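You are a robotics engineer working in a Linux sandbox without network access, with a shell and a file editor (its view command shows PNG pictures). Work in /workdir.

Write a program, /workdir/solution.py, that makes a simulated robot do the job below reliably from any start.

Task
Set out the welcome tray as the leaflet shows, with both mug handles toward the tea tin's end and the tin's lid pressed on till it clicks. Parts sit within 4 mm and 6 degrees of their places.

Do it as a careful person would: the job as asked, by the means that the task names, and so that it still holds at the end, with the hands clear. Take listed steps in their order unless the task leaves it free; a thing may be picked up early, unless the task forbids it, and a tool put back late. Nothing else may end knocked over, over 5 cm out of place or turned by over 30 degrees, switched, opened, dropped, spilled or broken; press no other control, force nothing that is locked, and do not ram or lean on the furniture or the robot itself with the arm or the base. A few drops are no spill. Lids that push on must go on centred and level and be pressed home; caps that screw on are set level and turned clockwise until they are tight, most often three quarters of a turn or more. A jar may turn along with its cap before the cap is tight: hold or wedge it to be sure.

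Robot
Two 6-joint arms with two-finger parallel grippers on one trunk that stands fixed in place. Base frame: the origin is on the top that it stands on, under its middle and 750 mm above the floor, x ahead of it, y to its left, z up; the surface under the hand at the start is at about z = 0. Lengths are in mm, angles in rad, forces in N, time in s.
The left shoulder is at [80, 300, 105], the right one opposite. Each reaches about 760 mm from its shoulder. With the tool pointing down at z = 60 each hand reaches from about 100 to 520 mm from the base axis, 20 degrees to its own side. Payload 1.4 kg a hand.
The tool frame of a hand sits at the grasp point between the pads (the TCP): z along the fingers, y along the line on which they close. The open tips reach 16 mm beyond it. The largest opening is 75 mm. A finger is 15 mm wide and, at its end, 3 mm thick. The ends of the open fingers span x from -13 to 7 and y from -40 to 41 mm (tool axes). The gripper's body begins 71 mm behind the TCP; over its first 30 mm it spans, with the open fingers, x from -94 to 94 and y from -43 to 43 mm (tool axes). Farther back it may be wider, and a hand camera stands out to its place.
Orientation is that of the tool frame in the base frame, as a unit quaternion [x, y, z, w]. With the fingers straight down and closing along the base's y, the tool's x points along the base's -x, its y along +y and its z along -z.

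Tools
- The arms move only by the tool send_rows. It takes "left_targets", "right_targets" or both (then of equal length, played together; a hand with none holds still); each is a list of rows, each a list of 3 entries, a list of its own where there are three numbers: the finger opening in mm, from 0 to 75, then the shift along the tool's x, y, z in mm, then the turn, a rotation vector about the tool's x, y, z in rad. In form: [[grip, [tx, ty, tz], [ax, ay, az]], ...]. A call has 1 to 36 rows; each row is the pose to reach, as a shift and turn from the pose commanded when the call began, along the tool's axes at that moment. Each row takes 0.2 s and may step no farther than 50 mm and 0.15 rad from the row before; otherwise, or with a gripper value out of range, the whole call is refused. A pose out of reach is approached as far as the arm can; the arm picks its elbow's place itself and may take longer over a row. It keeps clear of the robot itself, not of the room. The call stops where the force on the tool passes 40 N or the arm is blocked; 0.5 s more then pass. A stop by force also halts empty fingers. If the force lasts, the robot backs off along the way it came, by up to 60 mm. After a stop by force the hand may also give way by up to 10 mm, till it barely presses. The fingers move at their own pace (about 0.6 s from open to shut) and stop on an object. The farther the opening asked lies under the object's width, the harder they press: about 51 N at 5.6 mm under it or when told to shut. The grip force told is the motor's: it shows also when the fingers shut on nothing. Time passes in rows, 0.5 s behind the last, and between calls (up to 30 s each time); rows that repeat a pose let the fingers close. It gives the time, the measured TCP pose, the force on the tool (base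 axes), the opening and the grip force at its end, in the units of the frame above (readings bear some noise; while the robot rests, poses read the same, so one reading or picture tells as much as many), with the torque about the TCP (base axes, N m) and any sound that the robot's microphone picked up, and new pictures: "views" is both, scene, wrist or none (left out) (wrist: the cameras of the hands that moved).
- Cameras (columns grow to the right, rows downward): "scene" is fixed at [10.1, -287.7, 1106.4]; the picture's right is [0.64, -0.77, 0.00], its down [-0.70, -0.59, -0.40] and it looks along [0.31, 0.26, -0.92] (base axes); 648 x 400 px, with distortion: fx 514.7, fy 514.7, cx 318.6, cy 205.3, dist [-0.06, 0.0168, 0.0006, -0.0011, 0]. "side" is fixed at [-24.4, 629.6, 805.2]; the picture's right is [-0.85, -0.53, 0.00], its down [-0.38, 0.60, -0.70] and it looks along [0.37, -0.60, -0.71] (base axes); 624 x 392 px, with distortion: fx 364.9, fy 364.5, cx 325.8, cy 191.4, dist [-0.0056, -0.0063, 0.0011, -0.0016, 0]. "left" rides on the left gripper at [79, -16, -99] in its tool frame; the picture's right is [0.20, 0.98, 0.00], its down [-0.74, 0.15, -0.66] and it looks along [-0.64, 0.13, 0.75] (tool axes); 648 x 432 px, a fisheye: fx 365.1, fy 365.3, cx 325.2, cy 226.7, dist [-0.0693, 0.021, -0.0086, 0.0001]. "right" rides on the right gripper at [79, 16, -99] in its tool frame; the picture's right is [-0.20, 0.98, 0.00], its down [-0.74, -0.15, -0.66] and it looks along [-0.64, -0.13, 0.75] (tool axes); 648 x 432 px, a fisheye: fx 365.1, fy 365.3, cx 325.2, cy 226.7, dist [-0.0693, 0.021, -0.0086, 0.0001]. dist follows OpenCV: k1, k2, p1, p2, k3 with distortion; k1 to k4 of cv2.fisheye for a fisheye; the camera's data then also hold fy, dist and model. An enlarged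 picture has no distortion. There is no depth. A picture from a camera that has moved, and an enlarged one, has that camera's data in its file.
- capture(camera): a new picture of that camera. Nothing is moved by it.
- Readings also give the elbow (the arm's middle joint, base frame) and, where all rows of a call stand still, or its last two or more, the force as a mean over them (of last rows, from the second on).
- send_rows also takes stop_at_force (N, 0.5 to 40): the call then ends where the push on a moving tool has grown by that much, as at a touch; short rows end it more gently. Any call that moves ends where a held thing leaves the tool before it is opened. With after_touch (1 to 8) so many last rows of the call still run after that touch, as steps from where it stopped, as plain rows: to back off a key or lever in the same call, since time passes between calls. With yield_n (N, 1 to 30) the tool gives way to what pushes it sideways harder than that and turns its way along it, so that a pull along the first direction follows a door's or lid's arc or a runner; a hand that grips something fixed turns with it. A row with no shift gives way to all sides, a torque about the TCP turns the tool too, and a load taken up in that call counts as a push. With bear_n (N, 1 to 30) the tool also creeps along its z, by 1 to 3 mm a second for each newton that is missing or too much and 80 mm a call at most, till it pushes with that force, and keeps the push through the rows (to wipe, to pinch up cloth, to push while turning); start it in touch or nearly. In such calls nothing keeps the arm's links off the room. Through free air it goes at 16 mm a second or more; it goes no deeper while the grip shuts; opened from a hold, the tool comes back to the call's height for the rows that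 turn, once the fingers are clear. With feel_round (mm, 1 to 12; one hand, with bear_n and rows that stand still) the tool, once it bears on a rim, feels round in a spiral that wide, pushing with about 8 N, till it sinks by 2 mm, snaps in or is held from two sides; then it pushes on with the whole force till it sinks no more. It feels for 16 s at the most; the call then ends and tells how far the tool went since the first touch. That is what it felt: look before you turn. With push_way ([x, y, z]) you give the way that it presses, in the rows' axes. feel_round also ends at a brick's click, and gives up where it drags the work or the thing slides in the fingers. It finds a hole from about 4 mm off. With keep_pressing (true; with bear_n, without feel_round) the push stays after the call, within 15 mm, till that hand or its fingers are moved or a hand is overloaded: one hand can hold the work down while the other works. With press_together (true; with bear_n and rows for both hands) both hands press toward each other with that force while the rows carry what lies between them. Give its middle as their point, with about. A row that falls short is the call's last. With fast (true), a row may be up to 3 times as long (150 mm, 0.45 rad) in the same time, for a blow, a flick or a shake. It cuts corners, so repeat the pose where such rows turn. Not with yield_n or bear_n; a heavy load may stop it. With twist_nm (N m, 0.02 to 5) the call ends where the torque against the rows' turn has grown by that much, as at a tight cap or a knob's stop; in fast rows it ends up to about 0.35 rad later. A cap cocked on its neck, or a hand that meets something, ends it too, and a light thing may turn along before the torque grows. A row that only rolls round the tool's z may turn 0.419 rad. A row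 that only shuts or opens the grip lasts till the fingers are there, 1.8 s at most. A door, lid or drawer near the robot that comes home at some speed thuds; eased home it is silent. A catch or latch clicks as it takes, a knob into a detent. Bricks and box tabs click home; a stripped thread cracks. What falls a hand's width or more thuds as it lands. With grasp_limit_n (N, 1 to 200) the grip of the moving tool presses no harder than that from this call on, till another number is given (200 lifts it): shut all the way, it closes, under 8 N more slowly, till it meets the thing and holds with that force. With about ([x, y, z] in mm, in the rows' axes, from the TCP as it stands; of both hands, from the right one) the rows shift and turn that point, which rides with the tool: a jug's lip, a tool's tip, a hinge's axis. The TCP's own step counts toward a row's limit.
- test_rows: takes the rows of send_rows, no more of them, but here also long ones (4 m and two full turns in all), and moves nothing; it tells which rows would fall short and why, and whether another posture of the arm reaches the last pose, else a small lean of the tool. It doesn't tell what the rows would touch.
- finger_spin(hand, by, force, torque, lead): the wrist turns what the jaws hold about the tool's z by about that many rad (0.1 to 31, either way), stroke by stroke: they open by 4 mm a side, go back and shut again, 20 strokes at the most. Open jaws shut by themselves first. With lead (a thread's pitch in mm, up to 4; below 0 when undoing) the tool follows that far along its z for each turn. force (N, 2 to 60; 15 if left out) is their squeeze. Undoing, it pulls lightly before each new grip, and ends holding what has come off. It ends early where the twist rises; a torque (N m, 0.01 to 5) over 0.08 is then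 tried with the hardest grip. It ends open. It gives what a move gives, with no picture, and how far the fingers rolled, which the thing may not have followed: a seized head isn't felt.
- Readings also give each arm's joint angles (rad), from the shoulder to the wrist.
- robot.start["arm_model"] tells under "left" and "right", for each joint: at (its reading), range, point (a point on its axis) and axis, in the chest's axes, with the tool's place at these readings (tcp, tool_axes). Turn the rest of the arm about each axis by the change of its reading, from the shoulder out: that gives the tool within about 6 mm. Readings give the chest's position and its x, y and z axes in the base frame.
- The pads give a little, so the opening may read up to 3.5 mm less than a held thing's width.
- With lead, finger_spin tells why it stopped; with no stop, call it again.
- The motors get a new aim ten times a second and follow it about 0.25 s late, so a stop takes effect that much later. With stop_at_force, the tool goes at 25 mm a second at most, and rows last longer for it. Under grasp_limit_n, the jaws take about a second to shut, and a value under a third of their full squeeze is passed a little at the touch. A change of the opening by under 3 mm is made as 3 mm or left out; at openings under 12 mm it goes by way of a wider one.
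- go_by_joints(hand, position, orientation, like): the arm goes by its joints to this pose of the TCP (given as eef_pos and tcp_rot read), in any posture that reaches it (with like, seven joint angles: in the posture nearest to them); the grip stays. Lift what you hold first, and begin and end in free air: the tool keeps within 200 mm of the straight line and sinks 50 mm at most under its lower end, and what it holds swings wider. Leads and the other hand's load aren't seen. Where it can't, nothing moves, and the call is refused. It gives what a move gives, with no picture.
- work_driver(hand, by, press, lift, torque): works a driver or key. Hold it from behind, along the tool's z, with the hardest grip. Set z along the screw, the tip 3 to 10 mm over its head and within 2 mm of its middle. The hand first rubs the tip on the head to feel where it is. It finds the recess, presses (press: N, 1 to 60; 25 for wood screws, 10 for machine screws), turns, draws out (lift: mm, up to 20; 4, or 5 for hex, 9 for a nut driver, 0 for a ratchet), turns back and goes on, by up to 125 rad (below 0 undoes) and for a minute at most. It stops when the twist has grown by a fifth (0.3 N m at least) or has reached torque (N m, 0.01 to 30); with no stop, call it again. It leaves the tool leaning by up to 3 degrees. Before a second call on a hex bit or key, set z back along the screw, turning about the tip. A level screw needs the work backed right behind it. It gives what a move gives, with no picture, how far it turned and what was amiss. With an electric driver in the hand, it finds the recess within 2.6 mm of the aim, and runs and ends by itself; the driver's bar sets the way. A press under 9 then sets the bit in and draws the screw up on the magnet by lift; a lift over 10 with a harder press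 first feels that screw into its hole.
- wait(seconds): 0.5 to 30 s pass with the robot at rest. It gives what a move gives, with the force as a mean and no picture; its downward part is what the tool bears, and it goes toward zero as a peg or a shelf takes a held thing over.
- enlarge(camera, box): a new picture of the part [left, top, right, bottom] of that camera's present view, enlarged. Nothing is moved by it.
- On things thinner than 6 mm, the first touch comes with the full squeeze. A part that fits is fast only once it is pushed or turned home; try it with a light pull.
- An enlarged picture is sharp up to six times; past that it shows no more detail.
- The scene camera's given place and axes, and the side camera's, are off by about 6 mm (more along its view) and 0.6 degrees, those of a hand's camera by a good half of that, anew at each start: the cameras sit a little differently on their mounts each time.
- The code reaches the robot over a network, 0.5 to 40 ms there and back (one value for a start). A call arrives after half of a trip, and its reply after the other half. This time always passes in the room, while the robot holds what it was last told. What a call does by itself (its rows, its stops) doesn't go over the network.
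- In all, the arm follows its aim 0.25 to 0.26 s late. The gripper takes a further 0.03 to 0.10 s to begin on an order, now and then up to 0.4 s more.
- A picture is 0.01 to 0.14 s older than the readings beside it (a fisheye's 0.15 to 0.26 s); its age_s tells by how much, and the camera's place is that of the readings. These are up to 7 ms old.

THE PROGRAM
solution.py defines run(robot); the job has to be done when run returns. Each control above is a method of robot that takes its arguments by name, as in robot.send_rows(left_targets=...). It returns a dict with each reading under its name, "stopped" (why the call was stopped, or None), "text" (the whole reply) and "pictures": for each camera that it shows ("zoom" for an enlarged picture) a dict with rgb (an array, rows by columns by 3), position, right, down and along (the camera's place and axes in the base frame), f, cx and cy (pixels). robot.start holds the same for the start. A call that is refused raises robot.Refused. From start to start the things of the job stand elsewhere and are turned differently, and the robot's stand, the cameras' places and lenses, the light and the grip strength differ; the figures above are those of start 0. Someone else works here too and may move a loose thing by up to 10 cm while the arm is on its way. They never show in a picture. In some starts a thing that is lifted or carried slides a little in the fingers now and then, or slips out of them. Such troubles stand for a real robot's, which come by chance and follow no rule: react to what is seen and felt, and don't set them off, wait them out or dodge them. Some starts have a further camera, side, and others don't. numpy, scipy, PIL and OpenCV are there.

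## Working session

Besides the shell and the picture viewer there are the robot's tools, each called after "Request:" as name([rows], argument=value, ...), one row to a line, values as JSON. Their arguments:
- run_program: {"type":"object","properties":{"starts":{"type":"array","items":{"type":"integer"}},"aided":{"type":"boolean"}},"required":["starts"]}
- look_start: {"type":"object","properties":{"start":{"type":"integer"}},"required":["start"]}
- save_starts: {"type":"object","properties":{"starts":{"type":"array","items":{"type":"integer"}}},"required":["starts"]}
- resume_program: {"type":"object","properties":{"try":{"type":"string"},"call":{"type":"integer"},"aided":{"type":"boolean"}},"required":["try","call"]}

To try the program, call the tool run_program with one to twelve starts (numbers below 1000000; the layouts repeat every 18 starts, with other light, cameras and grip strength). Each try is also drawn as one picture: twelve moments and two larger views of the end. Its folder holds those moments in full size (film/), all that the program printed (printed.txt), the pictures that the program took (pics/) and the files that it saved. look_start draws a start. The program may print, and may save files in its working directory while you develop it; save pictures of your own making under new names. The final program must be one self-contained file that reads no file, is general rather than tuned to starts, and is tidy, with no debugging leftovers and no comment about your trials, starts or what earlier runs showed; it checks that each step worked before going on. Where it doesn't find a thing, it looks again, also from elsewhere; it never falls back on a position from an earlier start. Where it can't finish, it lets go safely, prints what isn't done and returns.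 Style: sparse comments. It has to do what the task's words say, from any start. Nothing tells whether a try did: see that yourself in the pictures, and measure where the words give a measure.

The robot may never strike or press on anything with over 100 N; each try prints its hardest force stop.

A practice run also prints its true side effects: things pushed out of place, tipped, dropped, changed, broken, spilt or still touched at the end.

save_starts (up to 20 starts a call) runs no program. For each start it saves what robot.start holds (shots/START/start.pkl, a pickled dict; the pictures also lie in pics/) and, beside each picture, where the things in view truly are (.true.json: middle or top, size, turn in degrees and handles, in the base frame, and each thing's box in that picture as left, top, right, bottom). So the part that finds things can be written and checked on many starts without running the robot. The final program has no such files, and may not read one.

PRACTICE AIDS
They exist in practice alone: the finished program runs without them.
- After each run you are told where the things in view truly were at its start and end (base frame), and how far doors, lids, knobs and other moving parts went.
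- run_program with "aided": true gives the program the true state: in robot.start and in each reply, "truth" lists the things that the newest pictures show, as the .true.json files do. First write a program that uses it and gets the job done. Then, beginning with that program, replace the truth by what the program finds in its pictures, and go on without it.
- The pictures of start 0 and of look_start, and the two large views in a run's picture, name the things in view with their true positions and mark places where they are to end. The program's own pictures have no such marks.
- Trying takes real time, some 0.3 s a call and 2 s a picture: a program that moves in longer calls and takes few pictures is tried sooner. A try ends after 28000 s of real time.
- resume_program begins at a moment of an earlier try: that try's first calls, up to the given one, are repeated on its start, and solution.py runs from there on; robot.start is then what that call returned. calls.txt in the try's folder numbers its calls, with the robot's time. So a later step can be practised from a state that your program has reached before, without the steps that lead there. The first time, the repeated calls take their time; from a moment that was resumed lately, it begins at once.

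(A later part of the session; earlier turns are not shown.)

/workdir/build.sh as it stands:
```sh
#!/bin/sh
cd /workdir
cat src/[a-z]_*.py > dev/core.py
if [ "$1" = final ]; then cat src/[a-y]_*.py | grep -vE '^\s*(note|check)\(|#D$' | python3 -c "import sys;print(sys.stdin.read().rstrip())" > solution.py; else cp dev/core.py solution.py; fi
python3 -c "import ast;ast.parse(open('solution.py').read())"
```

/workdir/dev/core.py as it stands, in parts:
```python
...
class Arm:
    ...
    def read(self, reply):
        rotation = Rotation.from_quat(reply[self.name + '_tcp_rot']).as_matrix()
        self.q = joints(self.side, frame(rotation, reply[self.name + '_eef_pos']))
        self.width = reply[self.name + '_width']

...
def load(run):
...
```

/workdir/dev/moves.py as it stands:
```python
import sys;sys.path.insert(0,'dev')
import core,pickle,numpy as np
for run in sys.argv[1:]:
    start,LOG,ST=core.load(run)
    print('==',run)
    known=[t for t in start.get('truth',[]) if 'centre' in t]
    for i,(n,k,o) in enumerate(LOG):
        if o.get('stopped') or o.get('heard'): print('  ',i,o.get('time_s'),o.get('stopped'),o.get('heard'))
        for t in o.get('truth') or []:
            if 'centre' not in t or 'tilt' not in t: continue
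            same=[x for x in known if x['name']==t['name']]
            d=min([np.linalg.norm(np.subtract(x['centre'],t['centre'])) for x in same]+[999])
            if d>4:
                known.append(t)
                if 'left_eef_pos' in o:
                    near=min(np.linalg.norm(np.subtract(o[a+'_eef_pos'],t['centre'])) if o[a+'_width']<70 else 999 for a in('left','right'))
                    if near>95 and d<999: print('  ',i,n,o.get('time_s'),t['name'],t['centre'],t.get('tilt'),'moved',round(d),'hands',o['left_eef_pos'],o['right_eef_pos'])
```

Request:
run_program(starts=[9,2,3,5,13,14,15,17], aided=true)

```text
start 9: the program ran to its end; ended at 338 s after 235 calls; force stops 0; side effects: none; picture: runs/015_start9/film.png
truly, at the start (base frame, mm): welcome tray middle [337.0, 63.0, 11.0], turned -86.0 degrees; infuser mug middle [265.0, 325.0, 51.0], turned -165.0 degrees; tea infuser middle [380.0, 329.0, 43.0], turned 90.0 degrees; infuser lid middle [355.0, -325.0, 24.0], turned 90.0 degrees; mineral water bottle middle [465.0, -195.0, 90.0], turned 52.0 degrees; infuser mug middle [266.0, 436.0, 51.0], turned 150.0 degrees; tea infuser middle [379.0, 429.0, 43.0], turned 90.0 degrees; infuser lid middle [460.0, 379.0, 24.0], turned 90.0 degrees; mineral water bottle middle [473.0, -312.0, 90.0], turned 118.0 degrees; tea tin middle [327.0, -179.0, 43.0], turned 8.0 degrees; tin lid middle [265.0, -255.0, 16.0], turned 90.0 degrees; bottle board middle [355.0, -275.0, 4.0], turned -90.0 degrees; mug board middle [357.0, 379.0, 4.0], turned -90.0 degrees; duster middle [619.0, -309.0, 19.0], its own corners [[696.0, -290.0, 2.0], [603.0, -333.0, 2.0], [544.0, -418.0, 2.0], [678.0, -257.0, 5.0]], 29% lying open; hand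 brush middle [490.0, -680.0, 69.0], turned 160.0 degrees; duster middle [637.0, 435.0, 19.0], its own corners [[595.0, 437.0, 2.0], [580.0, 369.0, 18.0], [577.0, 366.0, 20.0], [668.0, 534.0, 2.0]], 25% lying open
truly, at the end (base frame, mm): welcome tray middle [337.0, 63.0, 11.0], turned -86.0 degrees; infuser mug middle [265.0, 325.0, 51.0], turned -165.0 degrees; tea infuser middle [380.0, 329.0, 43.0], turned 90.0 degrees; infuser lid middle [355.0, -325.0, 24.0], turned 90.0 degrees; mineral water bottle middle [385.0, 125.0, 92.0], turned 86.0 degrees; infuser mug middle [266.0, 436.0, 51.0], turned 150.0 degrees; tea infuser middle [379.0, 429.0, 43.0], turned 90.0 degrees; infuser lid middle [460.0, 379.0, 24.0], turned 90.0 degrees; mineral water bottle middle [393.0, 5.0, 92.0], turned 167.0 degrees; tea tin middle [302.0, -66.0, 45.0], turned 27.0 degrees; tin lid middle [302.0, -66.0, 78.0], turned 35.0 degrees; mug board middle [357.0, 379.0, 4.0], turned -90.0 degrees; bottle board middle [355.0, -275.0, 4.0], turned -90.0 degrees; duster middle [637.0, 435.0, 19.0], its own corners [[595.0, 437.0, 2.0], [580.0, 369.0, 18.0], [577.0, 366.0, 20.0], [668.0, 534.0, 2.0]], 25% lying open; tray leaflet middle [629.0, 67.0, 133.0], turned -90.0 degrees; duster middle [619.0, -309.0, 19.0], its own corners [[696.0, -290.0, 2.0], [603.0, -333.0, 2.0], [544.0, -418.0, 2.0], [678.0, -257.0, 5.0]], 29% lying open
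ck(thing, place)
                ~~~~~~~~~^^^^^^^^^^^^^^
  File "solution.py", line 1483, in pick
    arm, hold, stop = self.approach(thing, place)
                      ~~~~~~~~~~~~~^^^^^^^^^^^^^^
  File "solution.py", line 1467, in approach
    self.locate(other, [place.pose()] * (other is thing))
    ~~~~~~~~~~~^^^^^^^^^^^^^^^^^^^^^^^^^^^^^^^^^^^^^^^^^^
  File "solution.py", line 1453, in locate
    rests = thing.shape.rests + [thing.shape.tipped(t) for t in (25, 50, 70, 110, 180) if turn_ and thing.shape.round]
            ~~~~~~~~~~~~~~~~~~^~~~~~~~~~~~~~~~~~~~~~~~~~~~~~~~~~~~~~~~~~~~~~~~~~~~~~~~~~~~~~~~~~~~~~~~~~~~~~~~~~~~~~~~
TypeError: can only concatenate tuple (not "list") to tuple

cpu 101 calls 235 MB 275

start 2: the program ran to its end; ended at 493 s after 276 calls; force stops 0; side effects: none; picture: runs/015_start2/film.png
truly, at the start (base frame, mm): welcome tray middle [294.0, 36.0, 11.0], turned 107.0 degrees; infuser mug middle [214.0, 333.0, 51.0], turned -162.0 degrees; tea infuser middle [327.0, 344.0, 43.0], turned 93.0 degrees; infuser lid middle [255.0, -377.0, 24.0], turned -87.0 degrees; mineral water bottle middle [410.0, -266.0, 90.0], turned -105.0 degrees; infuser mug middle [208.0, 444.0, 51.0], turned 153.0 degrees; tea infuser middle [321.0, 444.0, 43.0], turned 93.0 degrees; infuser lid middle [405.0, 399.0, 24.0], turned 93.0 degrees; mineral water bottle middle [400.0, -364.0, 90.0], turned 102.0 degrees; tea tin middle [312.0, -258.0, 43.0], turned -84.0 degrees; tin lid middle [225.0, -292.0, 16.0], turned 96.0 degrees; bottle board middle [317.0, -302.0, 4.0], turned -84.0 degrees; mug board middle [302.0, 393.0, 4.0], turned -87.0 degrees; duster middle [587.0, 435.0, 19.0], its own corners [[545.0, 437.0,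 2.0], [530.0, 369.0, 18.0], [527.0, 366.0, 20.0], [618.0, 534.0, 2.0]], 25% lying open; duster middle [569.0, -309.0, 19.0], its own corners [[646.0, -290.0, 2.0], [553.0, -333.0, 2.0], [494.0, -418.0, 2.0], [628.0, -257.0, 5.0]], 29% lying open; tray leaflet middle [567.0, 53.0, 133.0], turned -86.0 degrees
truly, at the end (base frame, mm): welcome tray middle [294.0, 36.0, 11.0], turned 107.0 degrees; infuser mug middle [214.0, 333.0, 51.0], turned -162.0 degrees; tea infuser middle [327.0, 344.0, 43.0], turned 93.0 degrees; infuser lid middle [255.0, -377.0, 24.0], turned -87.0 degrees; mineral water bottle middle [228.0, 78.0, 92.0], turned -43.0 degrees; infuser mug middle [208.0, 444.0, 51.0], turned 153.0 degrees; tea infuser middle [321.0, 444.0, 43.0], turned 93.0 degrees; infuser lid middle [405.0, 399.0, 24.0], turned 93.0 degrees; mineral water bottle middle [261.0, -38.0, 92.0], turned 165.0 degrees; tea tin middle [297.0, 168.0, 45.0], turned -51.0 degrees; tin lid middle [297.0, 168.0, 79.0], turned 158.0 degrees; bottle board middle [317.0, -302.0, 4.0], turned -84.0 degrees; mug board middle [302.0, 393.0, 4.0], turned -87.0 degrees; duster middle [569.0, -309.0, 19.0], its own corners [[646.0, -290.0, 2.0], [553.0, -333.0, 2.0], [494.0, -418.0, 2.0], [628.0, -257.0, 5.0]], 29% lying open; tray leaflet middle [567.0, 53.0, 133.0], turned -86.0 degrees; hand brush middle [440.0, -680.0, 69.0], turned 160.0 degrees
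the tin lid does not click
ck(thing, place)
                ~~~~~~~~~^^^^^^^^^^^^^^
  File "solution.py", line 1483, in pick
    arm, hold, stop = self.approach(thing, place)
                      ~~~~~~~~~~~~~^^^^^^^^^^^^^^
  File "solution.py", line 1467, in approach
    self.locate(other, [place.pose()] * (other is thing))
    ~~~~~~~~~~~^^^^^^^^^^^^^^^^^^^^^^^^^^^^^^^^^^^^^^^^^^
  File "solution.py", line 1453, in locate
    rests = thing.shape.rests + [thing.shape.tipped(t) for t in (25, 50, 70, 110, 180) if turn_ and thing.shape.round]
            ~~~~~~~~~~~~~~~~~~^~~~~~~~~~~~~~~~~~~~~~~~~~~~~~~~~~~~~~~~~~~~~~~~~~~~~~~~~~~~~~~~~~~~~~~~~~~~~~~~~~~~~~~~
TypeError: can only concatenate tuple (not "list") to tuple

cpu 172 calls 276 MB 435

start 3: the program ran to its end; ended at 656 s after 484 calls; force stops 0; side effects: none; picture: runs/015_start3/film.png
truly, at the start (base frame, mm): welcome tray middle [291.0, -53.0, 11.0], turned -89.0 degrees; infuser mug middle [213.0, 231.0, 51.0], turned -165.0 degrees; tea infuser middle [327.0, 235.0, 43.0], turned 90.0 degrees; infuser lid middle [228.0, -419.0, 24.0], turned 117.0 degrees; mineral water bottle middle [456.0, -202.0, 27.0], turned -180.0 degrees; infuser mug middle [214.0, 342.0, 51.0], turned 150.0 degrees; tea infuser middle [327.0, 335.0, 43.0], turned 90.0 degrees; infuser lid middle [408.0, 285.0, 24.0], turned 90.0 degrees; mineral water bottle middle [373.0, -480.0, 90.0], turned 147.0 degrees; tea tin middle [257.0, -301.0, 43.0], turned 132.0 degrees; tin lid middle [352.0, -381.0, 16.0], turned 12.0 degrees; mug board middle [305.0, 285.0, 4.0], turned -90.0 degrees; bottle board middle [274.0, -378.0, 4.0], turned -98.0 degrees; duster middle [587.0, 335.0, 19.0], its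 own corners [[545.0, 337.0, 2.0], [530.0, 269.0, 18.0], [527.0, 266.0, 20.0], [618.0, 434.0, 2.0]], 25% lying open; duster middle [569.0, -409.0, 19.0], its own corners [[646.0, -390.0, 2.0], [553.0, -433.0, 2.0], [494.0, -518.0, 2.0], [628.0, -357.0, 5.0]], 29% lying open; tray leaflet middle [565.0, -61.0, 133.0], turned -87.0 degrees
truly, at the end (base frame, mm): welcome tray middle [291.0, -53.0, 11.0], turned -89.0 degrees; infuser mug middle [250.0, -69.0, 53.0], turned -88.0 degrees; tea infuser middle [249.0, -53.0, 75.0], turned 47.0 degrees; infuser lid middle [250.0, -51.0, 119.0], turned -165.0 degrees; mineral water bottle middle [345.0, -113.0, 92.0], turned 74.0 degrees; infuser mug middle [246.0, 51.0, 53.0], turned -88.0 degrees; tea infuser middle [243.0, 67.0, 75.0], turned 19.0 degrees; infuser lid middle [242.0, 68.0, 119.0], turned 33.0 degrees; mineral water bottle middle [341.0, 7.0, 92.0], turned -135.0 degrees; tea tin middle [252.0, -180.0, 45.0], turned 164.0 degrees; tin lid middle [252.0, -180.0, 78.0], turned 59.0 degrees; mug board middle [305.0, 285.0, 4.0], turned -90.0 degrees; bottle board middle [274.0, -378.0, 4.0], turned -98.0 degrees; duster middle [569.0, -409.0, 19.0], its own corners [[646.0, -390.0, 2.0], [553.0, -433.0, 2.0], [494.0, -518.0, 2.0], [628.0, -357.0, 5.0]], 29% lying open; duster middle [587.0, 335.0, 19.0], its own corners [[545.0, 337.0, 2.0], [530.0, 269.0, 18.0], [527.0, 266.0, 20.0], [618.0, 434.0, 2.0]], 25% lying open; tray leaflet middle [565.0, -61.0, 133.0], turned -87.0 degrees
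The tray is set out.
cpu 135 calls 484 MB 276

start 5: the program ran to its end; ended at 651 s after 495 calls; force stops 0; side effects: none; picture: runs/015_start5/film.png
truly, at the start (base frame, mm): welcome tray middle [320.0, 5.0, 11.0], turned -90.0 degrees; infuser mug middle [263.0, 281.0, 51.0], turned -165.0 degrees; tea infuser middle [377.0, 285.0, 43.0], turned 90.0 degrees; infuser lid middle [281.0, -411.0, 24.0], turned 155.0 degrees; mineral water bottle middle [406.0, -259.0, 90.0], turned 103.0 degrees; infuser mug middle [264.0, 392.0, 51.0], turned 150.0 degrees; tea infuser middle [377.0, 385.0, 43.0], turned 90.0 degrees; infuser lid middle [458.0, 335.0, 24.0], turned 90.0 degrees; mineral water bottle middle [463.0, -501.0, 40.0], turned 46.0 degrees; tea tin middle [307.0, -237.0, 43.0], turned -176.0 degrees; tin lid middle [275.0, -333.0, 16.0], turned -1.0 degrees; mug board middle [355.0, 335.0, 4.0], turned -90.0 degrees; bottle board middle [355.0, -324.0, 4.0], turned -90.0 degrees; duster middle [637.0, 385.0, 19.0], its own corners [[595.0, 387.0, 2.0], [580.0, 319.0, 18.0], [577.0, 316.0, 20.0], [668.0, 484.0, 2.0]], 25% lying open; duster middle [619.0, -359.0, 19.0], its own corners [[696.0, -340.0, 2.0], [603.0, -383.0, 2.0], [544.0, -468.0, 2.0], [678.0, -307.0, 5.0]], 29% lying open; tray leaflet middle [615.0, 5.0, 133.0], turned -90.0 degrees
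truly, at the end (base frame, mm): welcome tray middle [320.0, 5.0, 11.0], turned -90.0 degrees; infuser mug middle [278.0, -9.0, 53.0], turned -89.0 degrees; tea infuser middle [277.0, 6.0, 75.0], turned 45.0 degrees; infuser lid middle [278.0, 125.0, 119.0], turned -116.0 degrees; mineral water bottle middle [372.0, 64.0, 92.0], turned 133.0 degrees; infuser mug middle [278.0, 110.0, 53.0], turned -91.0 degrees; tea infuser middle [278.0, 126.0, 75.0], turned 45.0 degrees; infuser lid middle [276.0, 7.0, 119.0], turned 46.0 degrees; mineral water bottle middle [371.0, -54.0, 92.0], turned -165.0 degrees; tea tin middle [277.0, -119.0, 45.0], turned -146.0 degrees; tin lid middle [277.0, -119.0, 78.0], turned 59.0 degrees; bottle board middle [355.0, -324.0, 4.0], turned -90.0 degrees; mug board middle [355.0, 335.0, 4.0], turned -90.0 degrees; duster middle [619.0, -359.0, 19.0], its own corners [[696.0, -340.0, 2.0], [603.0, -383.0, 2.0], [544.0, -468.0, 2.0], [678.0, -307.0, 5.0]], 29% lying open
The tray is set out.
cpu 130 calls 495 MB 273

start 13: the program ran to its end; ended at 742 s after 553 calls; force stops 0; side effects: none; picture: runs/015_start13/film.png
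truly, at the start (base frame, mm): welcome tray middle [281.0, 104.0, 11.0], turned 74.0 degrees; infuser mug middle [207.0, 379.0, 51.0], turned -167.0 degrees; tea infuser middle [321.0, 379.0, 43.0], turned 88.0 degrees; infuser lid middle [257.0, -319.0, 24.0], turned -57.0 degrees; mineral water bottle middle [402.0, -168.0, 90.0], turned -45.0 degrees; infuser mug middle [212.0, 490.0, 51.0], turned 148.0 degrees; tea infuser middle [324.0, 479.0, 43.0], turned 88.0 degrees; infuser lid middle [404.0, 427.0, 24.0], turned 88.0 degrees; mineral water bottle middle [416.0, -285.0, 90.0], turned -67.0 degrees; tea tin middle [305.0, -180.0, 43.0], turned -90.0 degrees; tin lid middle [215.0, -205.0, 16.0], turned 90.0 degrees; bottle board middle [305.0, -225.0, 4.0], turned -90.0 degrees; mug board middle [301.0, 430.0, 4.0], turned -92.0 degrees; tray leaflet middle [572.0, 127.0, 133.0], turned -88.0 degrees; duster middle [569.0, -259.0, 19.0], its own corners [[646.0, -240.0, 2.0], [553.0, -283.0, 2.0], [494.0, -368.0, 2.0], [628.0, -207.0, 5.0]], 29% lying open; duster middle [587.0, 485.0, 19.0], its own corners [[545.0, 487.0, 2.0], [530.0, 419.0, 18.0], [527.0, 416.0, 20.0], [618.0, 584.0, 2.0]], 25% lying open
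truly, at the end (base frame, mm): welcome tray middle [281.0, 104.0, 11.0], turned 74.0 degrees; infuser mug middle [291.0, -8.0, 53.0], turned 74.0 degrees; tea infuser middle [285.0, -20.0, 75.0], turned 42.0 degrees; infuser lid middle [284.0, -20.0, 119.0], turned 2.0 degrees; mineral water bottle middle [247.0, 175.0, 92.0], turned 15.0 degrees; infuser mug middle [324.0, 107.0, 53.0], turned 74.0 degrees; tea infuser middle [319.0, 95.0, 75.0], turned 28.0 degrees; infuser lid middle [318.0, 95.0, 119.0], turned 27.0 degrees; mineral water bottle middle [215.0, 61.0, 92.0], turned 7.0 degrees; tea tin middle [354.0, 211.0, 45.0], turned -61.0 degrees; tin lid middle [354.0, 211.0, 78.0], turned 164.0 degrees; bottle board middle [305.0, -225.0, 4.0], turned -90.0 degrees; mug board middle [301.0, 430.0, 4.0], turned -92.0 degrees; hand brush middle [440.0, -630.0, 69.0], turned 160.0 degrees; duster middle [569.0, -259.0, 19.0], its own corners [[646.0, -240.0, 2.0], [553.0, -283.0, 2.0], [494.0, -368.0, 2.0], [628.0, -207.0, 5.0]], 29% lying open; tray leaflet middle [572.0, 127.0, 133.0], turned -88.0 degrees
something is in the way of the left hand
something is in the way of the left hand
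The tray is set out.
cpu 128 calls 553 MB 271

start 14: the program ran to its end; ended at 584 s after 301 calls; force stops 0; side effects: none; picture: runs/015_start14/film.png
truly, at the start (base frame, mm): welcome tray middle [342.0, -59.0, 11.0], turned -84.0 degrees; infuser mug middle [258.0, 241.0, 51.0], turned -168.0 degrees; tea infuser middle [373.0, 239.0, 43.0], turned 87.0 degrees; infuser lid middle [382.0, -445.0, 24.0], turned 173.0 degrees; mineral water bottle middle [450.0, -326.0, 90.0], turned 77.0 degrees; infuser mug middle [265.0, 352.0, 51.0], turned 147.0 degrees; tea infuser middle [378.0, 339.0, 43.0], turned 87.0 degrees; infuser lid middle [456.0, 285.0, 24.0], turned 87.0 degrees; mineral water bottle middle [483.0, -464.0, 90.0], turned 44.0 degrees; tea tin middle [370.0, -283.0, 41.0], turned -171.0 degrees; tin lid middle [276.0, -395.0, 16.0], turned 144.0 degrees; mug board middle [353.0, 290.0, 4.0], turned -93.0 degrees; bottle board middle [363.0, -396.0, 4.0], turned -94.0 degrees; duster middle [637.0, 335.0, 19.0], its own corners [[595.0, 337.0, 2.0], [580.0, 269.0, 18.0], [577.0, 266.0, 20.0], [668.0, 434.0, 2.0]], 25% lying open; hand brush middle [490.0, -780.0, 69.0], turned 160.0 degrees; tray leaflet middle [631.0, -31.0, 133.0], turned -90.0 degrees
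truly, at the end (base frame, mm): welcome tray middle [342.0, -59.0, 11.0], turned -84.0 degrees; infuser mug middle [258.0, 241.0, 51.0], turned -168.0 degrees; tea infuser middle [373.0, 239.0, 43.0], turned 87.0 degrees; infuser lid middle [382.0, -445.0, 24.0], turned 173.0 degrees; mineral water bottle middle [387.0, 6.0, 92.0], turned 129.0 degrees; infuser mug middle [265.0, 352.0, 51.0], turned 147.0 degrees; tea infuser middle [378.0, 339.0, 43.0], turned 87.0 degrees; infuser lid middle [456.0, 285.0, 24.0], turned 87.0 degrees; mineral water bottle middle [400.0, -115.0, 92.0], turned 96.0 degrees; tea tin middle [315.0, -187.0, 45.0], turned -163.0 degrees; tin lid middle [315.0, -187.0, 78.0], turned -179.0 degrees; mug board middle [353.0, 290.0, 4.0], turned -93.0 degrees; duster middle [637.0, 335.0, 19.0], its own corners [[595.0, 337.0, 2.0], [580.0, 269.0, 18.0], [577.0, 266.0, 20.0], [668.0, 434.0, 2.0]], 25% lying open; tray leaflet middle [631.0, -31.0, 133.0], turned -90.0 degrees
ck(thing, place)
                ~~~~~~~~~^^^^^^^^^^^^^^
  File "solution.py", line 1483, in pick
    arm, hold, stop = self.approach(thing, place)
                      ~~~~~~~~~~~~~^^^^^^^^^^^^^^
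  File "solution.py", line 1467, in approach
    self.locate(other, [place.pose()] * (other is thing))
    ~~~~~~~~~~~^^^^^^^^^^^^^^^^^^^^^^^^^^^^^^^^^^^^^^^^^^
  File "solution.py", line 1453, in locate
    rests = thing.shape.rests + [thing.shape.tipped(t) for t in (25, 50, 70, 110, 180) if turn_ and thing.shape.round]
            ~~~~~~~~~~~~~~~~~~^~~~~~~~~~~~~~~~~~~~~~~~~~~~~~~~~~~~~~~~~~~~~~~~~~~~~~~~~~~~~~~~~~~~~~~~~~~~~~~~~~~~~~~~
TypeError: can only concatenate tuple (not "list") to tuple

cpu 385 calls 301 MB 444

start 15: the program ran to its end; ended at 726 s after 546 calls; force stops 0; side effects: none; picture: runs/015_start15/film.png
truly, at the start (base frame, mm): welcome tray middle [320.0, 5.0, 11.0], turned -90.0 degrees; infuser mug middle [263.0, 281.0, 51.0], turned -165.0 degrees; tea infuser middle [377.0, 285.0, 43.0], turned 90.0 degrees; infuser lid middle [350.0, -314.0, 24.0], turned -17.0 degrees; mineral water bottle middle [453.0, -279.0, 90.0], turned -90.0 degrees; infuser mug middle [264.0, 392.0, 51.0], turned 150.0 degrees; tea infuser middle [377.0, 385.0, 43.0], turned 90.0 degrees; infuser lid middle [458.0, 335.0, 24.0], turned 90.0 degrees; mineral water bottle middle [461.0, -501.0, 40.0], turned 180.0 degrees; tea tin middle [317.0, -234.0, 43.0], turned 93.0 degrees; tin lid middle [378.0, -414.0, 16.0], turned 7.0 degrees; mug board middle [355.0, 335.0, 4.0], turned -90.0 degrees; bottle board middle [355.0, -324.0, 4.0], turned -90.0 degrees; duster middle [619.0, -359.0, 19.0], its own corners [[696.0, -340.0, 2.0], [603.0, -383.0, 2.0], [544.0, -468.0, 2.0], [678.0, -307.0, 5.0]], 29% lying open; duster middle [637.0, 385.0, 19.0], its own corners [[595.0, 387.0, 2.0], [580.0, 319.0, 18.0], [577.0, 316.0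, 20.0], [668.0, 484.0, 2.0]], 25% lying open; tray leaflet middle [615.0, 5.0, 133.0], turned -90.0 degrees
truly, at the end (base frame, mm): welcome tray middle [320.0, 5.0, 11.0], turned -90.0 degrees; infuser mug middle [277.0, -10.0, 53.0], turned -90.0 degrees; tea infuser middle [277.0, 6.0, 75.0], turned 44.0 degrees; infuser lid middle [278.0, 6.0, 119.0], turned 43.0 degrees; mineral water bottle middle [372.0, 64.0, 92.0], turned -45.0 degrees; infuser mug middle [279.0, 111.0, 53.0], turned -90.0 degrees; tea infuser middle [277.0, 128.0, 75.0], turned 45.0 degrees; infuser lid middle [277.0, 130.0, 119.0], turned 60.0 degrees; mineral water bottle middle [371.0, -55.0, 92.0], turned -81.0 degrees; tea tin middle [277.0, -120.0, 45.0], turned 123.0 degrees; tin lid middle [277.0, -120.0, 78.0], turned -53.0 degrees; bottle board middle [355.0, -324.0, 4.0], turned -90.0 degrees; mug board middle [355.0, 335.0, 4.0], turned -90.0 degrees; duster middle [619.0, -359.0, 19.0], its own corners [[696.0, -340.0, 2.0], [603.0, -383.0, 2.0], [544.0, -468.0, 2.0], [678.0, -307.0, 5.0]], 29% lying open
The tray is set out.
cpu 146 calls 546 MB 276

start 17: the program ran to its end; ended at 309 s after 200 calls; force stops 0; side effects: none; picture: runs/015_start17/film.png
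truly, at the start (base frame, mm): welcome tray middle [320.0, 55.0, 11.0], turned -90.0 degrees; infuser mug middle [263.0, 331.0, 51.0], turned -165.0 degrees; tea infuser middle [377.0, 335.0, 43.0], turned 90.0 degrees; infuser lid middle [270.0, -230.0, 24.0], turned -156.0 degrees; mineral water bottle middle [453.0, -229.0, 90.0], turned -90.0 degrees; infuser mug middle [264.0, 442.0, 51.0], turned 150.0 degrees; tea infuser middle [377.0, 435.0, 43.0], turned 90.0 degrees; infuser lid middle [458.0, 385.0, 24.0], turned 90.0 degrees; mineral water bottle middle [476.0, -451.0, 40.0], turned 133.0 degrees; tea tin middle [380.0, -285.0, 43.0], turned -16.0 degrees; tin lid middle [261.0, -380.0, 14.0], turned 127.0 degrees; mug board middle [355.0, 385.0, 4.0], turned -90.0 degrees; bottle board middle [355.0, -274.0, 4.0], turned -90.0 degrees; hand brush middle [490.0, -680.0, 69.0], turned 160.0 degrees; duster middle [637.0, 435.0, 19.0], its own corners [[595.0, 437.0, 2.0], [580.0, 369.0, 18.0], [577.0, 366.0, 20.0], [668.0, 534.0, 2.0]], 25% lying open; duster middle [619.0, -309.0, 19.0], its own corners [[696.0, -290.0, 2.0], [603.0, -333.0, 2.0], [544.0, -418.0, 2.0], [678.0, -257.0, 5.0]], 29% lying open
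truly, at the end (base frame, mm): welcome tray middle [320.0, 55.0, 11.0], turned -90.0 degrees; infuser mug middle [263.0, 331.0, 51.0], turned -165.0 degrees; tea infuser middle [377.0, 335.0, 43.0], turned 90.0 degrees; infuser lid middle [270.0, -230.0, 24.0], turned -156.0 degrees; mineral water bottle middle [372.0, 114.0, 92.0], turned -45.0 degrees; infuser mug middle [264.0, 442.0, 51.0], turned 150.0 degrees; tea infuser middle [377.0, 435.0, 43.0], turned 90.0 degrees; infuser lid middle [458.0, 385.0, 24.0], turned 90.0 degrees; mineral water bottle middle [373.0, -6.0, 92.0], turned -147.0 degrees; tea tin middle [278.0, -70.0, 45.0], turned 31.0 degrees; tin lid middle [262.0, -380.0, 14.0], turned 127.0 degrees; bottle board middle [355.0, -274.0, 4.0], turned -90.0 degrees; mug board middle [355.0, 385.0, 4.0], turned -90.0 degrees; tray leaflet middle [615.0, 55.0, 133.0], turned -90.0 degrees
the tin lid is not between the fingers
ck(thing, place)
                ~~~~~~~~~^^^^^^^^^^^^^^
  File "solution.py", line 1483, in pick
    arm, hold, stop = self.approach(thing, place)
                      ~~~~~~~~~~~~~^^^^^^^^^^^^^^
  File "solution.py", line 1467, in approach
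    self.locate(other, [place.pose()] * (other is thing))
    ~~~~~~~~~~~^^^^^^^^^^^^^^^^^^^^^^^^^^^^^^^^^^^^^^^^^^
  File "solution.py", line 1453, in locate
    rests = thing.shape.rests + [thing.shape.tipped(t) for t in (25, 50, 70, 110, 180) if turn_ and thing.shape.round]
            ~~~~~~~~~~~~~~~~~~^~~~~~~~~~~~~~~~~~~~~~~~~~~~~~~~~~~~~~~~~~~~~~~~~~~~~~~~~~~~~~~~~~~~~~~~~~~~~~~~~~~~~~~~
TypeError: can only concatenate tuple (not "list") to tuple

cpu 96 calls 200 MB 274
```

```bash
cd /workdir && sed -i 's/rests = thing.shape.rests + \[thing.shape.tipped(t) for t in (25, 50, 70, 110, 180) if turn_ and thing.shape.round\]/rests = [*thing.shape.rests] + [thing.shape.tipped(t) for t in (25, 50, 70, 110, 180) if turn_ and thing.shape.round]/' src/g_hand.py && ./build.sh; cat > nn.sh <<'E'
#!/bin/sh
# nn.sh RUN FROM TO
awk -v a=$2 -v b=$3 '$1>=a && $1<=b' /workdir/runs/$1/notes.txt | grep -v " settle [012] " | sed 's/| lead.*//' | cut -c1-160
E
chmod +x nn.sh; python3 dev/moves.py 015_start9 015_start2 015_start14 015_start17 015_start13 015_start15 015_start3 015_start5| cut -c1-170; ./nn.sh 015_start9 220 240; echo; ./nn.sh 015_start17 175 200; echo; ./nn.sh 015_start2 215 280
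```

```text
== 015_start9
   66 send_rows 150.7 mineral water bottle [386.0, 125.0, 122.0] 1 moved 6 hands [268.4, 222.5, 135.6] [383.4, 127.0, 217.4]
   70 send_rows 153.8 mineral water bottle [387.0, 126.0, 108.0] 0 moved 14 hands [268.4, 222.5, 135.5] [383.8, 127.7, 203.2]
   78 send_rows 161.2 mineral water bottle [385.0, 125.0, 92.0] 0 moved 16 hands [268.3, 222.4, 135.3] [382.2, 127.6, 187.8]
   223 321.9 None snap
== 015_start2
== 015_start14
   267 451.6 None snap
== 015_start17
== 015_start13
   253 363.1 None snap
== 015_start15
   226 330.1 None snap
== 015_start3
   220 328.9 None snap
== 015_start5
   221 311.4 None snap
224 STOP/SOUND None snap
224 press 21 [-0.4  0.4 -5.4]
226 plan mug 2.9 left direct [  8.8 -13.8 125.3  56.7   9.9  35.8] 7
231 follow infuser lid 0.26 94 2
231 GONE infuser lid MISSING
231 follow mug 0.62 268 2
231 follow mug 0.66 391 2
231 follow infuser 0.53 190 2
231 follow infuser 0.54 297 2

177 follow tin lid 0.41 112 2
177 follow infuser lid 0.64 125 2
180 follow tin lid 0.39 113 1
180 approach tin lid true [261.0, -380.0, 14.0] 15 err [ 2.3 -2.3 -1. ] -7.8 
187 settle 5 2.6 0.4
189 follow tin lid 0.27 105 1
189 TROUBLE the tin lid is not between the fingers
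191 plan tin lid 9.4 right direct [-22.  -19.8 143.2  39.6  12.   49.9] 4
196 follow tin lid 0.27 90 2
196 GONE tin lid MISSING
196 follow infuser lid 0.7 168 2

217 follow tin lid 0.61 88 2
217 follow infuser lid 0.44 146 2
220 follow tin lid 0.59 87 1
220 approach tin lid true [225.0, -292.0, 16.0] 0 err [ 5.4 -7.5  0.1] 0.1 
223 follow tin lid 0.63 86 1
223 approach tin lid true [225.0, -292.0, 16.0] 0 err [ 5.1 -7.6  0.1] 0.1 
225 width tin lid 53.6
230 follow tin lid 0.68 71 2
230 follow tray 0.0 0 2
230 follow tin 0.0 0 2
231 follow infuser lid 0.24 37 3
231 UNSEEN infuser lid true [255.0, -377.0, 24.0] 0 err [ 5.6 -6.1 -0.1] 0.4
231 lifted tin lid true [224.0, -294.0, 36.0] 0 err [ 5.1 -6.6  0.9] 0.4 
236 follow tin lid 0.58 71 2
236 follow tray 0.65 536 2
236 follow tin 0.52 147 2
236 hover tin lid true [297.0, 167.0, 110.0] 0 err [ 2.9 -4.3 -0.2] 0.3 | miss [-0.3 -0.4 31.3] 0.4 0.0 | host [ 2.  -3.8  0.5] 0.5 
240 follow tin lid 0.58 71 2
240 follow tray 0.63 599 2
240 follow tin 0.52 127 2
240 hover tin lid true [297.0, 168.0, 93.0] 0 err [ 3.3 -4.2 -0.2] 0.6 | miss [ 0.1  0.7 14.2] 0.1 0.0 | host [ 1.9 -3.7  0.6] 0.6 
247 follow tin lid 0.53 71 2
247 down tin lid true [297.0, 168.0, 79.0] 0 err [ 3.  -4.8 -0.6] 0.8 | miss [-0.2  0.1 -0.2] 0.2 0.0 | host [ 2.9 -4.7  0.6] 0.6 
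253 follow tin lid 0.58 88 2
253 released tin lid true [298.0, 167.0, 79.0] 0 err [ 2.7 -4.3  0.2] 0.4 | miss [ 0.5 -0.4  0.6] 0.3 0.0 | host [ 3.  -4.7  0.6] 0.6 
265 press 46 [-4.   1.2 -6.4]
267 TROUBLE the tin lid does not click
267 plan tin lid 0.9 left direct [-29.5  -4.6 115.3  54.2  -1.1  -3.1] 4
272 follow tin lid 0.24 10 2
272 UNSEEN tin lid true [297.0, 168.0, 79.0] 0 err [ 3.7 -5.3  0.2] 0.4
272 follow mug 0.81 126 2
272 follow infuser 0.6 107 2
```

```bash
cd /workdir && cat > dev/press.py <<'E'
import sys;sys.path.insert(0,'dev')
from core import *
np.set_printoptions(precision=1,suppress=True,linewidth=200)
for run in sys.argv[1:]:
    start,L,ST=load(run)
    notes=open(f'runs/{run}/notes.txt').read().split('\n')
    a=[int(n.split()[0]) for n in notes if 'released tin lid' in n][-1];b=[int(n.split()[0]) for n in notes if ' press ' in n][0]
    print(run)
    for i in range(a,b+2):
        n,k,o=L[i];s='left' if 'left_targets' in k else 'right'
        if n=='send_rows':
            R=Rotation.from_quat(o[s+'_tcp_rot']).as_matrix()
            print(i,s,o[s+'_eef_pos'],'z',R[:,2].round(2)*100,'F',o[s+'_contact_force'],o[s+'_wrist_torque'],o.get('heard'),[(t['centre'],t['tilt']) for t in o.get('truth',[]) if t['name'] in('tin lid','tea tin')])
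E
python3 dev/press.py 015_start2 015_start13 015_start9 | cut -c1-220; grep plan runs/015_start2/notes.txt
```

```text
015_start2
253 left [264.8, 183.7, 124.3] z [ 62. -33. -71.] F [0.3, 0.1, -0.8] [-0.05, -0.02, 0.0] None [([297.0, 168.0, 45.0], 0), ([298.0, 167.0, 79.0], 0)]
254 left [293.4, 169.6, 111.8] z [ 63. -33. -71.] F [-1.0, -0.1, -0.1] [0.02, 0.01, 0.02] None [([297.0, 168.0, 45.0], 0), ([298.0, 167.0, 79.0], 0)]
255 left [293.2, 169.4, 106.2] z [ 62. -33. -71.] F [-0.1, -0.5, 1.9] [0.04, 0.02, 0.03] None [([297.0, 168.0, 45.0], 0), ([298.0, 167.0, 79.0], 0)]
256 left [291.9, 170.1, 104.1] z [ 62. -33. -71.] F [-0.3, -0.5, 4.2] [0.0, -0.04, 0.05] None [([297.0, 168.0, 45.0], 0), ([297.0, 168.0, 79.0], 0)]
257 left [290.1, 170.4, 101.7] z [ 61. -33. -72.] F [0.6, -0.3, 9.9] [0.01, -0.07, 0.03] None [([297.0, 168.0, 45.0], 0), ([297.0, 168.0, 79.0], 0)]
258 left [289.1, 171.2, 99.5] z [ 60. -33. -73.] F [0.2, 0.1, 10.2] [-0.05, -0.11, 0.05] None [([297.0, 168.0, 45.0], 0), ([297.0, 168.0, 79.0], 0)]
259 left [289.0, 171.0, 99.5] z [ 60. -33. -73.] F [1.0, -1.1, 11.2] [-0.06, -0.1, 0.01] None [([297.0, 168.0, 45.0], 0), ([297.0, 168.0, 79.0], 0)]
260 left [289.0, 171.0, 99.5] z [ 60. -33. -73.] F [0.8, -1.1, 10.9] [-0.08, -0.11, -0.01] None [([297.0, 168.0, 45.0], 0), ([297.0, 168.0, 79.0], 0)]
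261 left [289.0, 171.0, 99.5] z [ 60. -33. -73.] F [0.7, -0.2, 11.9] [-0.06, -0.09, -0.02] None [([297.0, 168.0, 45.0], 0), ([297.0, 168.0, 79.0], 0)]
262 left [289.0, 171.0, 99.5] z [ 60. -33. -73.] F [0.5, -0.2, 11.0] [-0.04, -0.06, -0.02] None [([297.0, 168.0, 45.0], 0), ([297.0, 168.0, 79.0], 0)]
263 left [289.0, 171.0, 99.5] z [ 60. -33. -73.] F [0.9, -0.6, 12.0] [-0.07, -0.09, -0.01] None [([297.0, 168.0, 45.0], 0), ([297.0, 168.0, 79.0], 0)]
264 left [288.9, 171.0, 99.5] z [ 60. -33. -73.] F [1.5, 0.3, 11.6] [-0.08, -0.07, 0.0] None [([297.0, 168.0, 45.0], 0), ([297.0, 168.0, 79.0], 0)]
265 left [336.9, 145.6, 273.7] z [ 88. -47.  -6.] F [0.1, 0.3, -1.4] [0.03, 0.03, 0.0] None [([297.0, 168.0, 45.0], 0), ([297.0, 168.0, 79.0], 0)]
266 left [303.6, 161.0, 277.8] z [ 88. -48.  -2.] F [0.7, 0.9, 0.8] [0.01, -0.03, 0.0] None [([297.0, 168.0, 45.0], 0), ([297.0, 168.0, 79.0], 0)]
015_start13
242 left [337.8, 220.5, 117.4] z [ 37. -11. -92.] F [-1.2, 0.9, -0.7] [-0.01, 0.01, 0.02] None [([354.0, 212.0, 45.0], 0), ([354.0, 211.0, 79.0], 0)]
243 left [354.0, 214.8, 105.6] z [ 37. -12. -92.] F [-0.8, 0.1, 1.1] [0.0, -0.04, -0.04] None [([354.0, 212.0, 45.0], 0), ([354.0, 211.0, 79.0], 0)]
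244 left [351.9, 216.0, 101.5] z [ 36. -11. -93.] F [0.6, -0.6, 0.1] [0.03, -0.01, -0.01] None [([354.0, 212.0, 45.0], 0), ([354.0, 211.0, 79.0], 0)]
245 left [351.7, 215.9, 101.5] z [ 36. -11. -93.] F [-0.3, 0.5, -1.1] [-0.01, 0.02, -0.04] None [([354.0, 212.0, 45.0], 0), ([354.0, 211.0, 79.0], 0)]
246 left [352.5, 215.9, 103.2] z [ 36. -10. -93.] F [-0.2, 0.1, -1.5] [-0.01, 0.0, -0.03] None [([354.0, 212.0, 45.0], 0), ([354.0, 211.0, 79.0], 0)]
247 left [351.9, 216.0, 97.2] z [ 36. -10. -93.] F [0.7, 0.5, 1.2] [-0.02, 0.02, 0.03] None [([354.0, 212.0, 45.0], 0), ([354.0, 211.0, 79.0], 0)]
248 left [351.6, 216.7, 96.8] z [ 36. -10. -93.] F [-0.2, -0.1, 6.2] [0.05, -0.01, -0.04] None [([354.0, 212.0, 45.0], 0), ([354.0, 211.0, 79.0], 0)]
249 left [351.2, 216.8, 96.2] z [ 37. -10. -93.] F [-0.7, 1.5, 9.6] [0.02, -0.02, -0.02] None [([354.0, 212.0, 45.0], 0), ([354.0, 211.0, 79.0], 0)]
250 left [351.4, 218.0, 95.8] z [ 36.  -9. -93.] F [0.3, -0.6, 14.5] [-0.01, -0.05, 0.04] None [([354.0, 212.0, 45.0], 0), ([354.0, 211.0, 79.0], 0)]
251 left [350.3, 218.1, 94.3] z [ 36.  -9. -93.] F [-0.2, 0.4, 19.4] [-0.03, -0.1, 0.01] None [([354.0, 212.0, 45.0], 0), ([354.0, 211.0, 79.0], 0)]
252 left [348.1, 219.6, 90.1] z [ 35.  -8. -93.] F [0.7, 0.0, 22.6] [-0.05, -0.19, 0.0] None [([354.0, 212.0, 45.0], 0), ([354.0, 211.0, 78.0], 1)]
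253 left [347.9, 220.0, 89.1] z [ 35.  -8. -93.] F [0.8, -0.1, 25.1] [-0.08, -0.23, -0.03] snap [([354.0, 212.0, 45.0], 0), ([354.0, 212.0, 78.0], 0)]
254 left [352.9, 215.6, 96.3] z [ 37. -10. -93.] F [-1.2, -0.1, -0.5] [0.01, -0.04, 0.04] None [([354.0, 211.0, 45.0], 0), ([354.0, 211.0, 78.0], 0)]
255 left [339.6, 221.5, 116.5] z [ 37. -10. -93.] F [0.0, -1.4, -2.7] [0.05, -0.03, 0.05] None [([354.0, 211.0, 45.0], 0), ([354.0, 211.0, 78.0], 0)]
015_start9
216 right [293.8, -61.5, 127.2] z [  5.  13. -99.] F [-0.3, 0.3, -0.6] [-0.02, -0.02, 0.02] None [([302.0, -65.0, 45.0], 0), ([302.0, -66.0, 79.0], 0)]
217 right [301.0, -53.6, 114.4] z [  6.  14. -99.] F [-1.4, -1.5, 0.1] [-0.01, 0.01, 0.01] None [([302.0, -65.0, 45.0], 0), ([302.0, -66.0, 79.0], 0)]
218 right [302.4, -52.9, 113.6] z [  5.  14. -99.] F [-1.6, -0.9, -0.7] [0.02, -0.01, 0.0] None [([302.0, -65.0, 45.0], 0), ([302.0, -66.0, 79.0], 0)]
219 right [302.8, -53.2, 107.6] z [  5.  14. -99.] F [-0.2, 0.5, 0.0] [0.02, 0.03, 0.01] None [([302.0, -65.0, 45.0], 0), ([302.0, -66.0, 79.0], 0)]
220 right [302.3, -53.7, 106.1] z [  5.  13. -99.] F [1.1, 1.8, 7.0] [-0.04, 0.04, -0.01] None [([302.0, -65.0, 45.0], 0), ([302.0, -66.0, 79.0], 0)]
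221 right [302.2, -53.6, 105.4] z [  5.  13. -99.] F [-0.2, 0.5, 11.5] [-0.08, 0.05, 0.0] None [([302.0, -65.0, 45.0], 0), ([302.0, -66.0, 79.0], 0)]
222 right [301.9, -53.8, 104.7] z [  4.  13. -99.] F [-1.4, 0.1, 15.5] [-0.08, 0.02, 0.02] None [([302.0, -65.0, 45.0], 0), ([302.0, -66.0, 79.0], 0)]
223 right [302.4, -53.4, 103.2] z [  4.  13. -99.] F [-1.4, 0.6, 18.6] [-0.13, 0.03, -0.01] snap [([302.0, -66.0, 45.0], 0), ([302.0, -66.0, 78.0], 0)]
224 right [302.5, -53.1, 105.8] z [  4.  13. -99.] F [-0.3, 0.0, 0.1] [-0.01, 0.0, 0.0] None [([302.0, -66.0, 45.0], 0), ([302.0, -66.0, 78.0], 0)]
225 right [294.4, -60.9, 124.5] z [  5.  13. -99.] F [0.0, 0.1, -0.5] [-0.01, -0.03, -0.02] None [([302.0, -66.0, 45.0], 0), ([302.0, -66.0, 78.0], 0)]
84 plan bottle -0.5 right direct [ 6.1  6.1 88.7 62.6  3.2  4.5] 2
124 plan bottle -0.6 right direct [-10.1   5.2  89.7  62.7   2.5   3.4] 2
169 plan tin 1.2 left direct [-66.9  48.2  58.1  27.8  -4.8  -6.9] 10
212 plan tin lid 6.8 left direct [-72.   49.7  62.7  22.3  12.1  10.8] 7
267 plan tin lid 0.9 left direct [-29.5  -4.6 115.3  54.2  -1.1  -3.1] 4
```

```bash
cd /workdir && python3 - <<'E'
import sys;sys.path.insert(0,'dev')
from core import *
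start,L,ST=load('015_start2')
print(L[257][2].keys())
for i in range(256,267):
    n,k,o=L[i]; t=o['text'].split('\n')
    j=[m for m,l in enumerate(t) if l.startswith('chest axes')][0]
    print(i,o['left_joint angles'],np.round(k['left_targets'][-1][1],1),np.round(k['left_targets'][-1][2],3),[l[:250] for l in t[j+1:] if not l.startswith('truth')])
import glob,collections
c=collections.Counter()
for r in glob.glob('runs/01[345]*/log.pkl'):
    try: start,L,ST=load(r.split('/')[1])
    except Exception as e: continue
    for i,(n,k,o) in enumerate(L):
        if n=='send_rows':
            t=o['text'].split('\n');j=[m for m,l in enumerate(t) if l.startswith('chest axes')][0]
            for l in t[j+1:]:
                if 'truth' not in l[:8]: c[r.split('/')[1],l[:150]]+=1
for k,v in c.items(): print(k,v)
E
```

```text
dict_keys(['stopped', 'text', 'time_s', 'left_eef_pos', 'left_tcp_rot', 'left_contact_force', 'left_wrist_torque', 'left_width', 'left_grip_force', 'left_joint angles', 'left_elbow', 'right_eef_pos', 'right_tcp_rot', 'right_contact_force', 'right_wrist_torque', 'right_width', 'right_grip_force', 'right_joint angles', 'right_elbow', "left joints allow a turn about the tool's z of", 'chest position', 'chest axes', 'truth', 'pictures'])
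256 [0.508, -0.572, 0.0, 2.464, 0.471, 1.58, 0.047] [36.8  1.7  0.7] [-0.   0.1  0. ] []
257 [0.511, -0.567, 0.0, 2.466, 0.476, 1.58, 0.047] [30.   1.4  1.1] [-0.   0.1  0. ] []
258 [0.51, -0.567, 0.0, 2.471, 0.478, 1.578, 0.045] [29.5  1.4  1.2] [-0.   0.1  0. ] []
259 [0.511, -0.567, 0.0, 2.471, 0.478, 1.58, 0.047] [28.9  1.3  1.2] [-0.   0.1  0. ] []
260 [0.511, -0.567, 0.0, 2.471, 0.478, 1.58, 0.047] [28.4  1.3  1.3] [-0.   0.1  0. ] []
261 [0.511, -0.567, 0.0, 2.471, 0.478, 1.58, 0.047] [27.8  1.2  1.3] [-0.   0.1  0. ] []
262 [0.511, -0.567, 0.0, 2.471, 0.478, 1.58, 0.047] [27.3  1.2  1.2] [-0.   0.1  0. ] []
263 [0.511, -0.567, 0.0, 2.471, 0.478, 1.58, 0.047] [26.8  1.2  1.1] [-0.   0.1  0. ] []
264 [0.511, -0.567, 0.0, 2.471, 0.478, 1.58, 0.047] [26.3  1.1  1. ] [-0.   0.1  0. ] []
265 [0.508, -0.799, 0.0, 2.443, -0.017, 1.585, 0.051] [-202.2   -7.3 -148.3] [ 0. -1. -0.] []
266 [0.529, -0.983, 0.0, 2.491, 0.086, 1.604, 0.052] [  5.7  -1.9 -37. ] [-0. -0. -0.] []
('013_start4', 'heard: snap') 1
('013_start4', 'stopped in row 7 (left hand): the held thing left the tool; the commanded pose is now the measured one') 1
('015_start13', 'heard: snap') 1
('015_start15', 'heard: snap') 1
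('013_start8', 'heard: snap') 1
('015_start5', 'heard: snap') 1
('013_start6', 'heard: snap') 1
('015_start9', 'heard: snap') 1
('015_start14', 'heard: snap') 1
('014_start12', 'heard: snap') 1
('013_start9', 'heard: snap') 1
('015_start3', 'heard: snap') 1
('013_start1', 'heard: snap') 1
('014_start16', 'heard: snap') 1
('013_start0', 'heard: snap') 1
```

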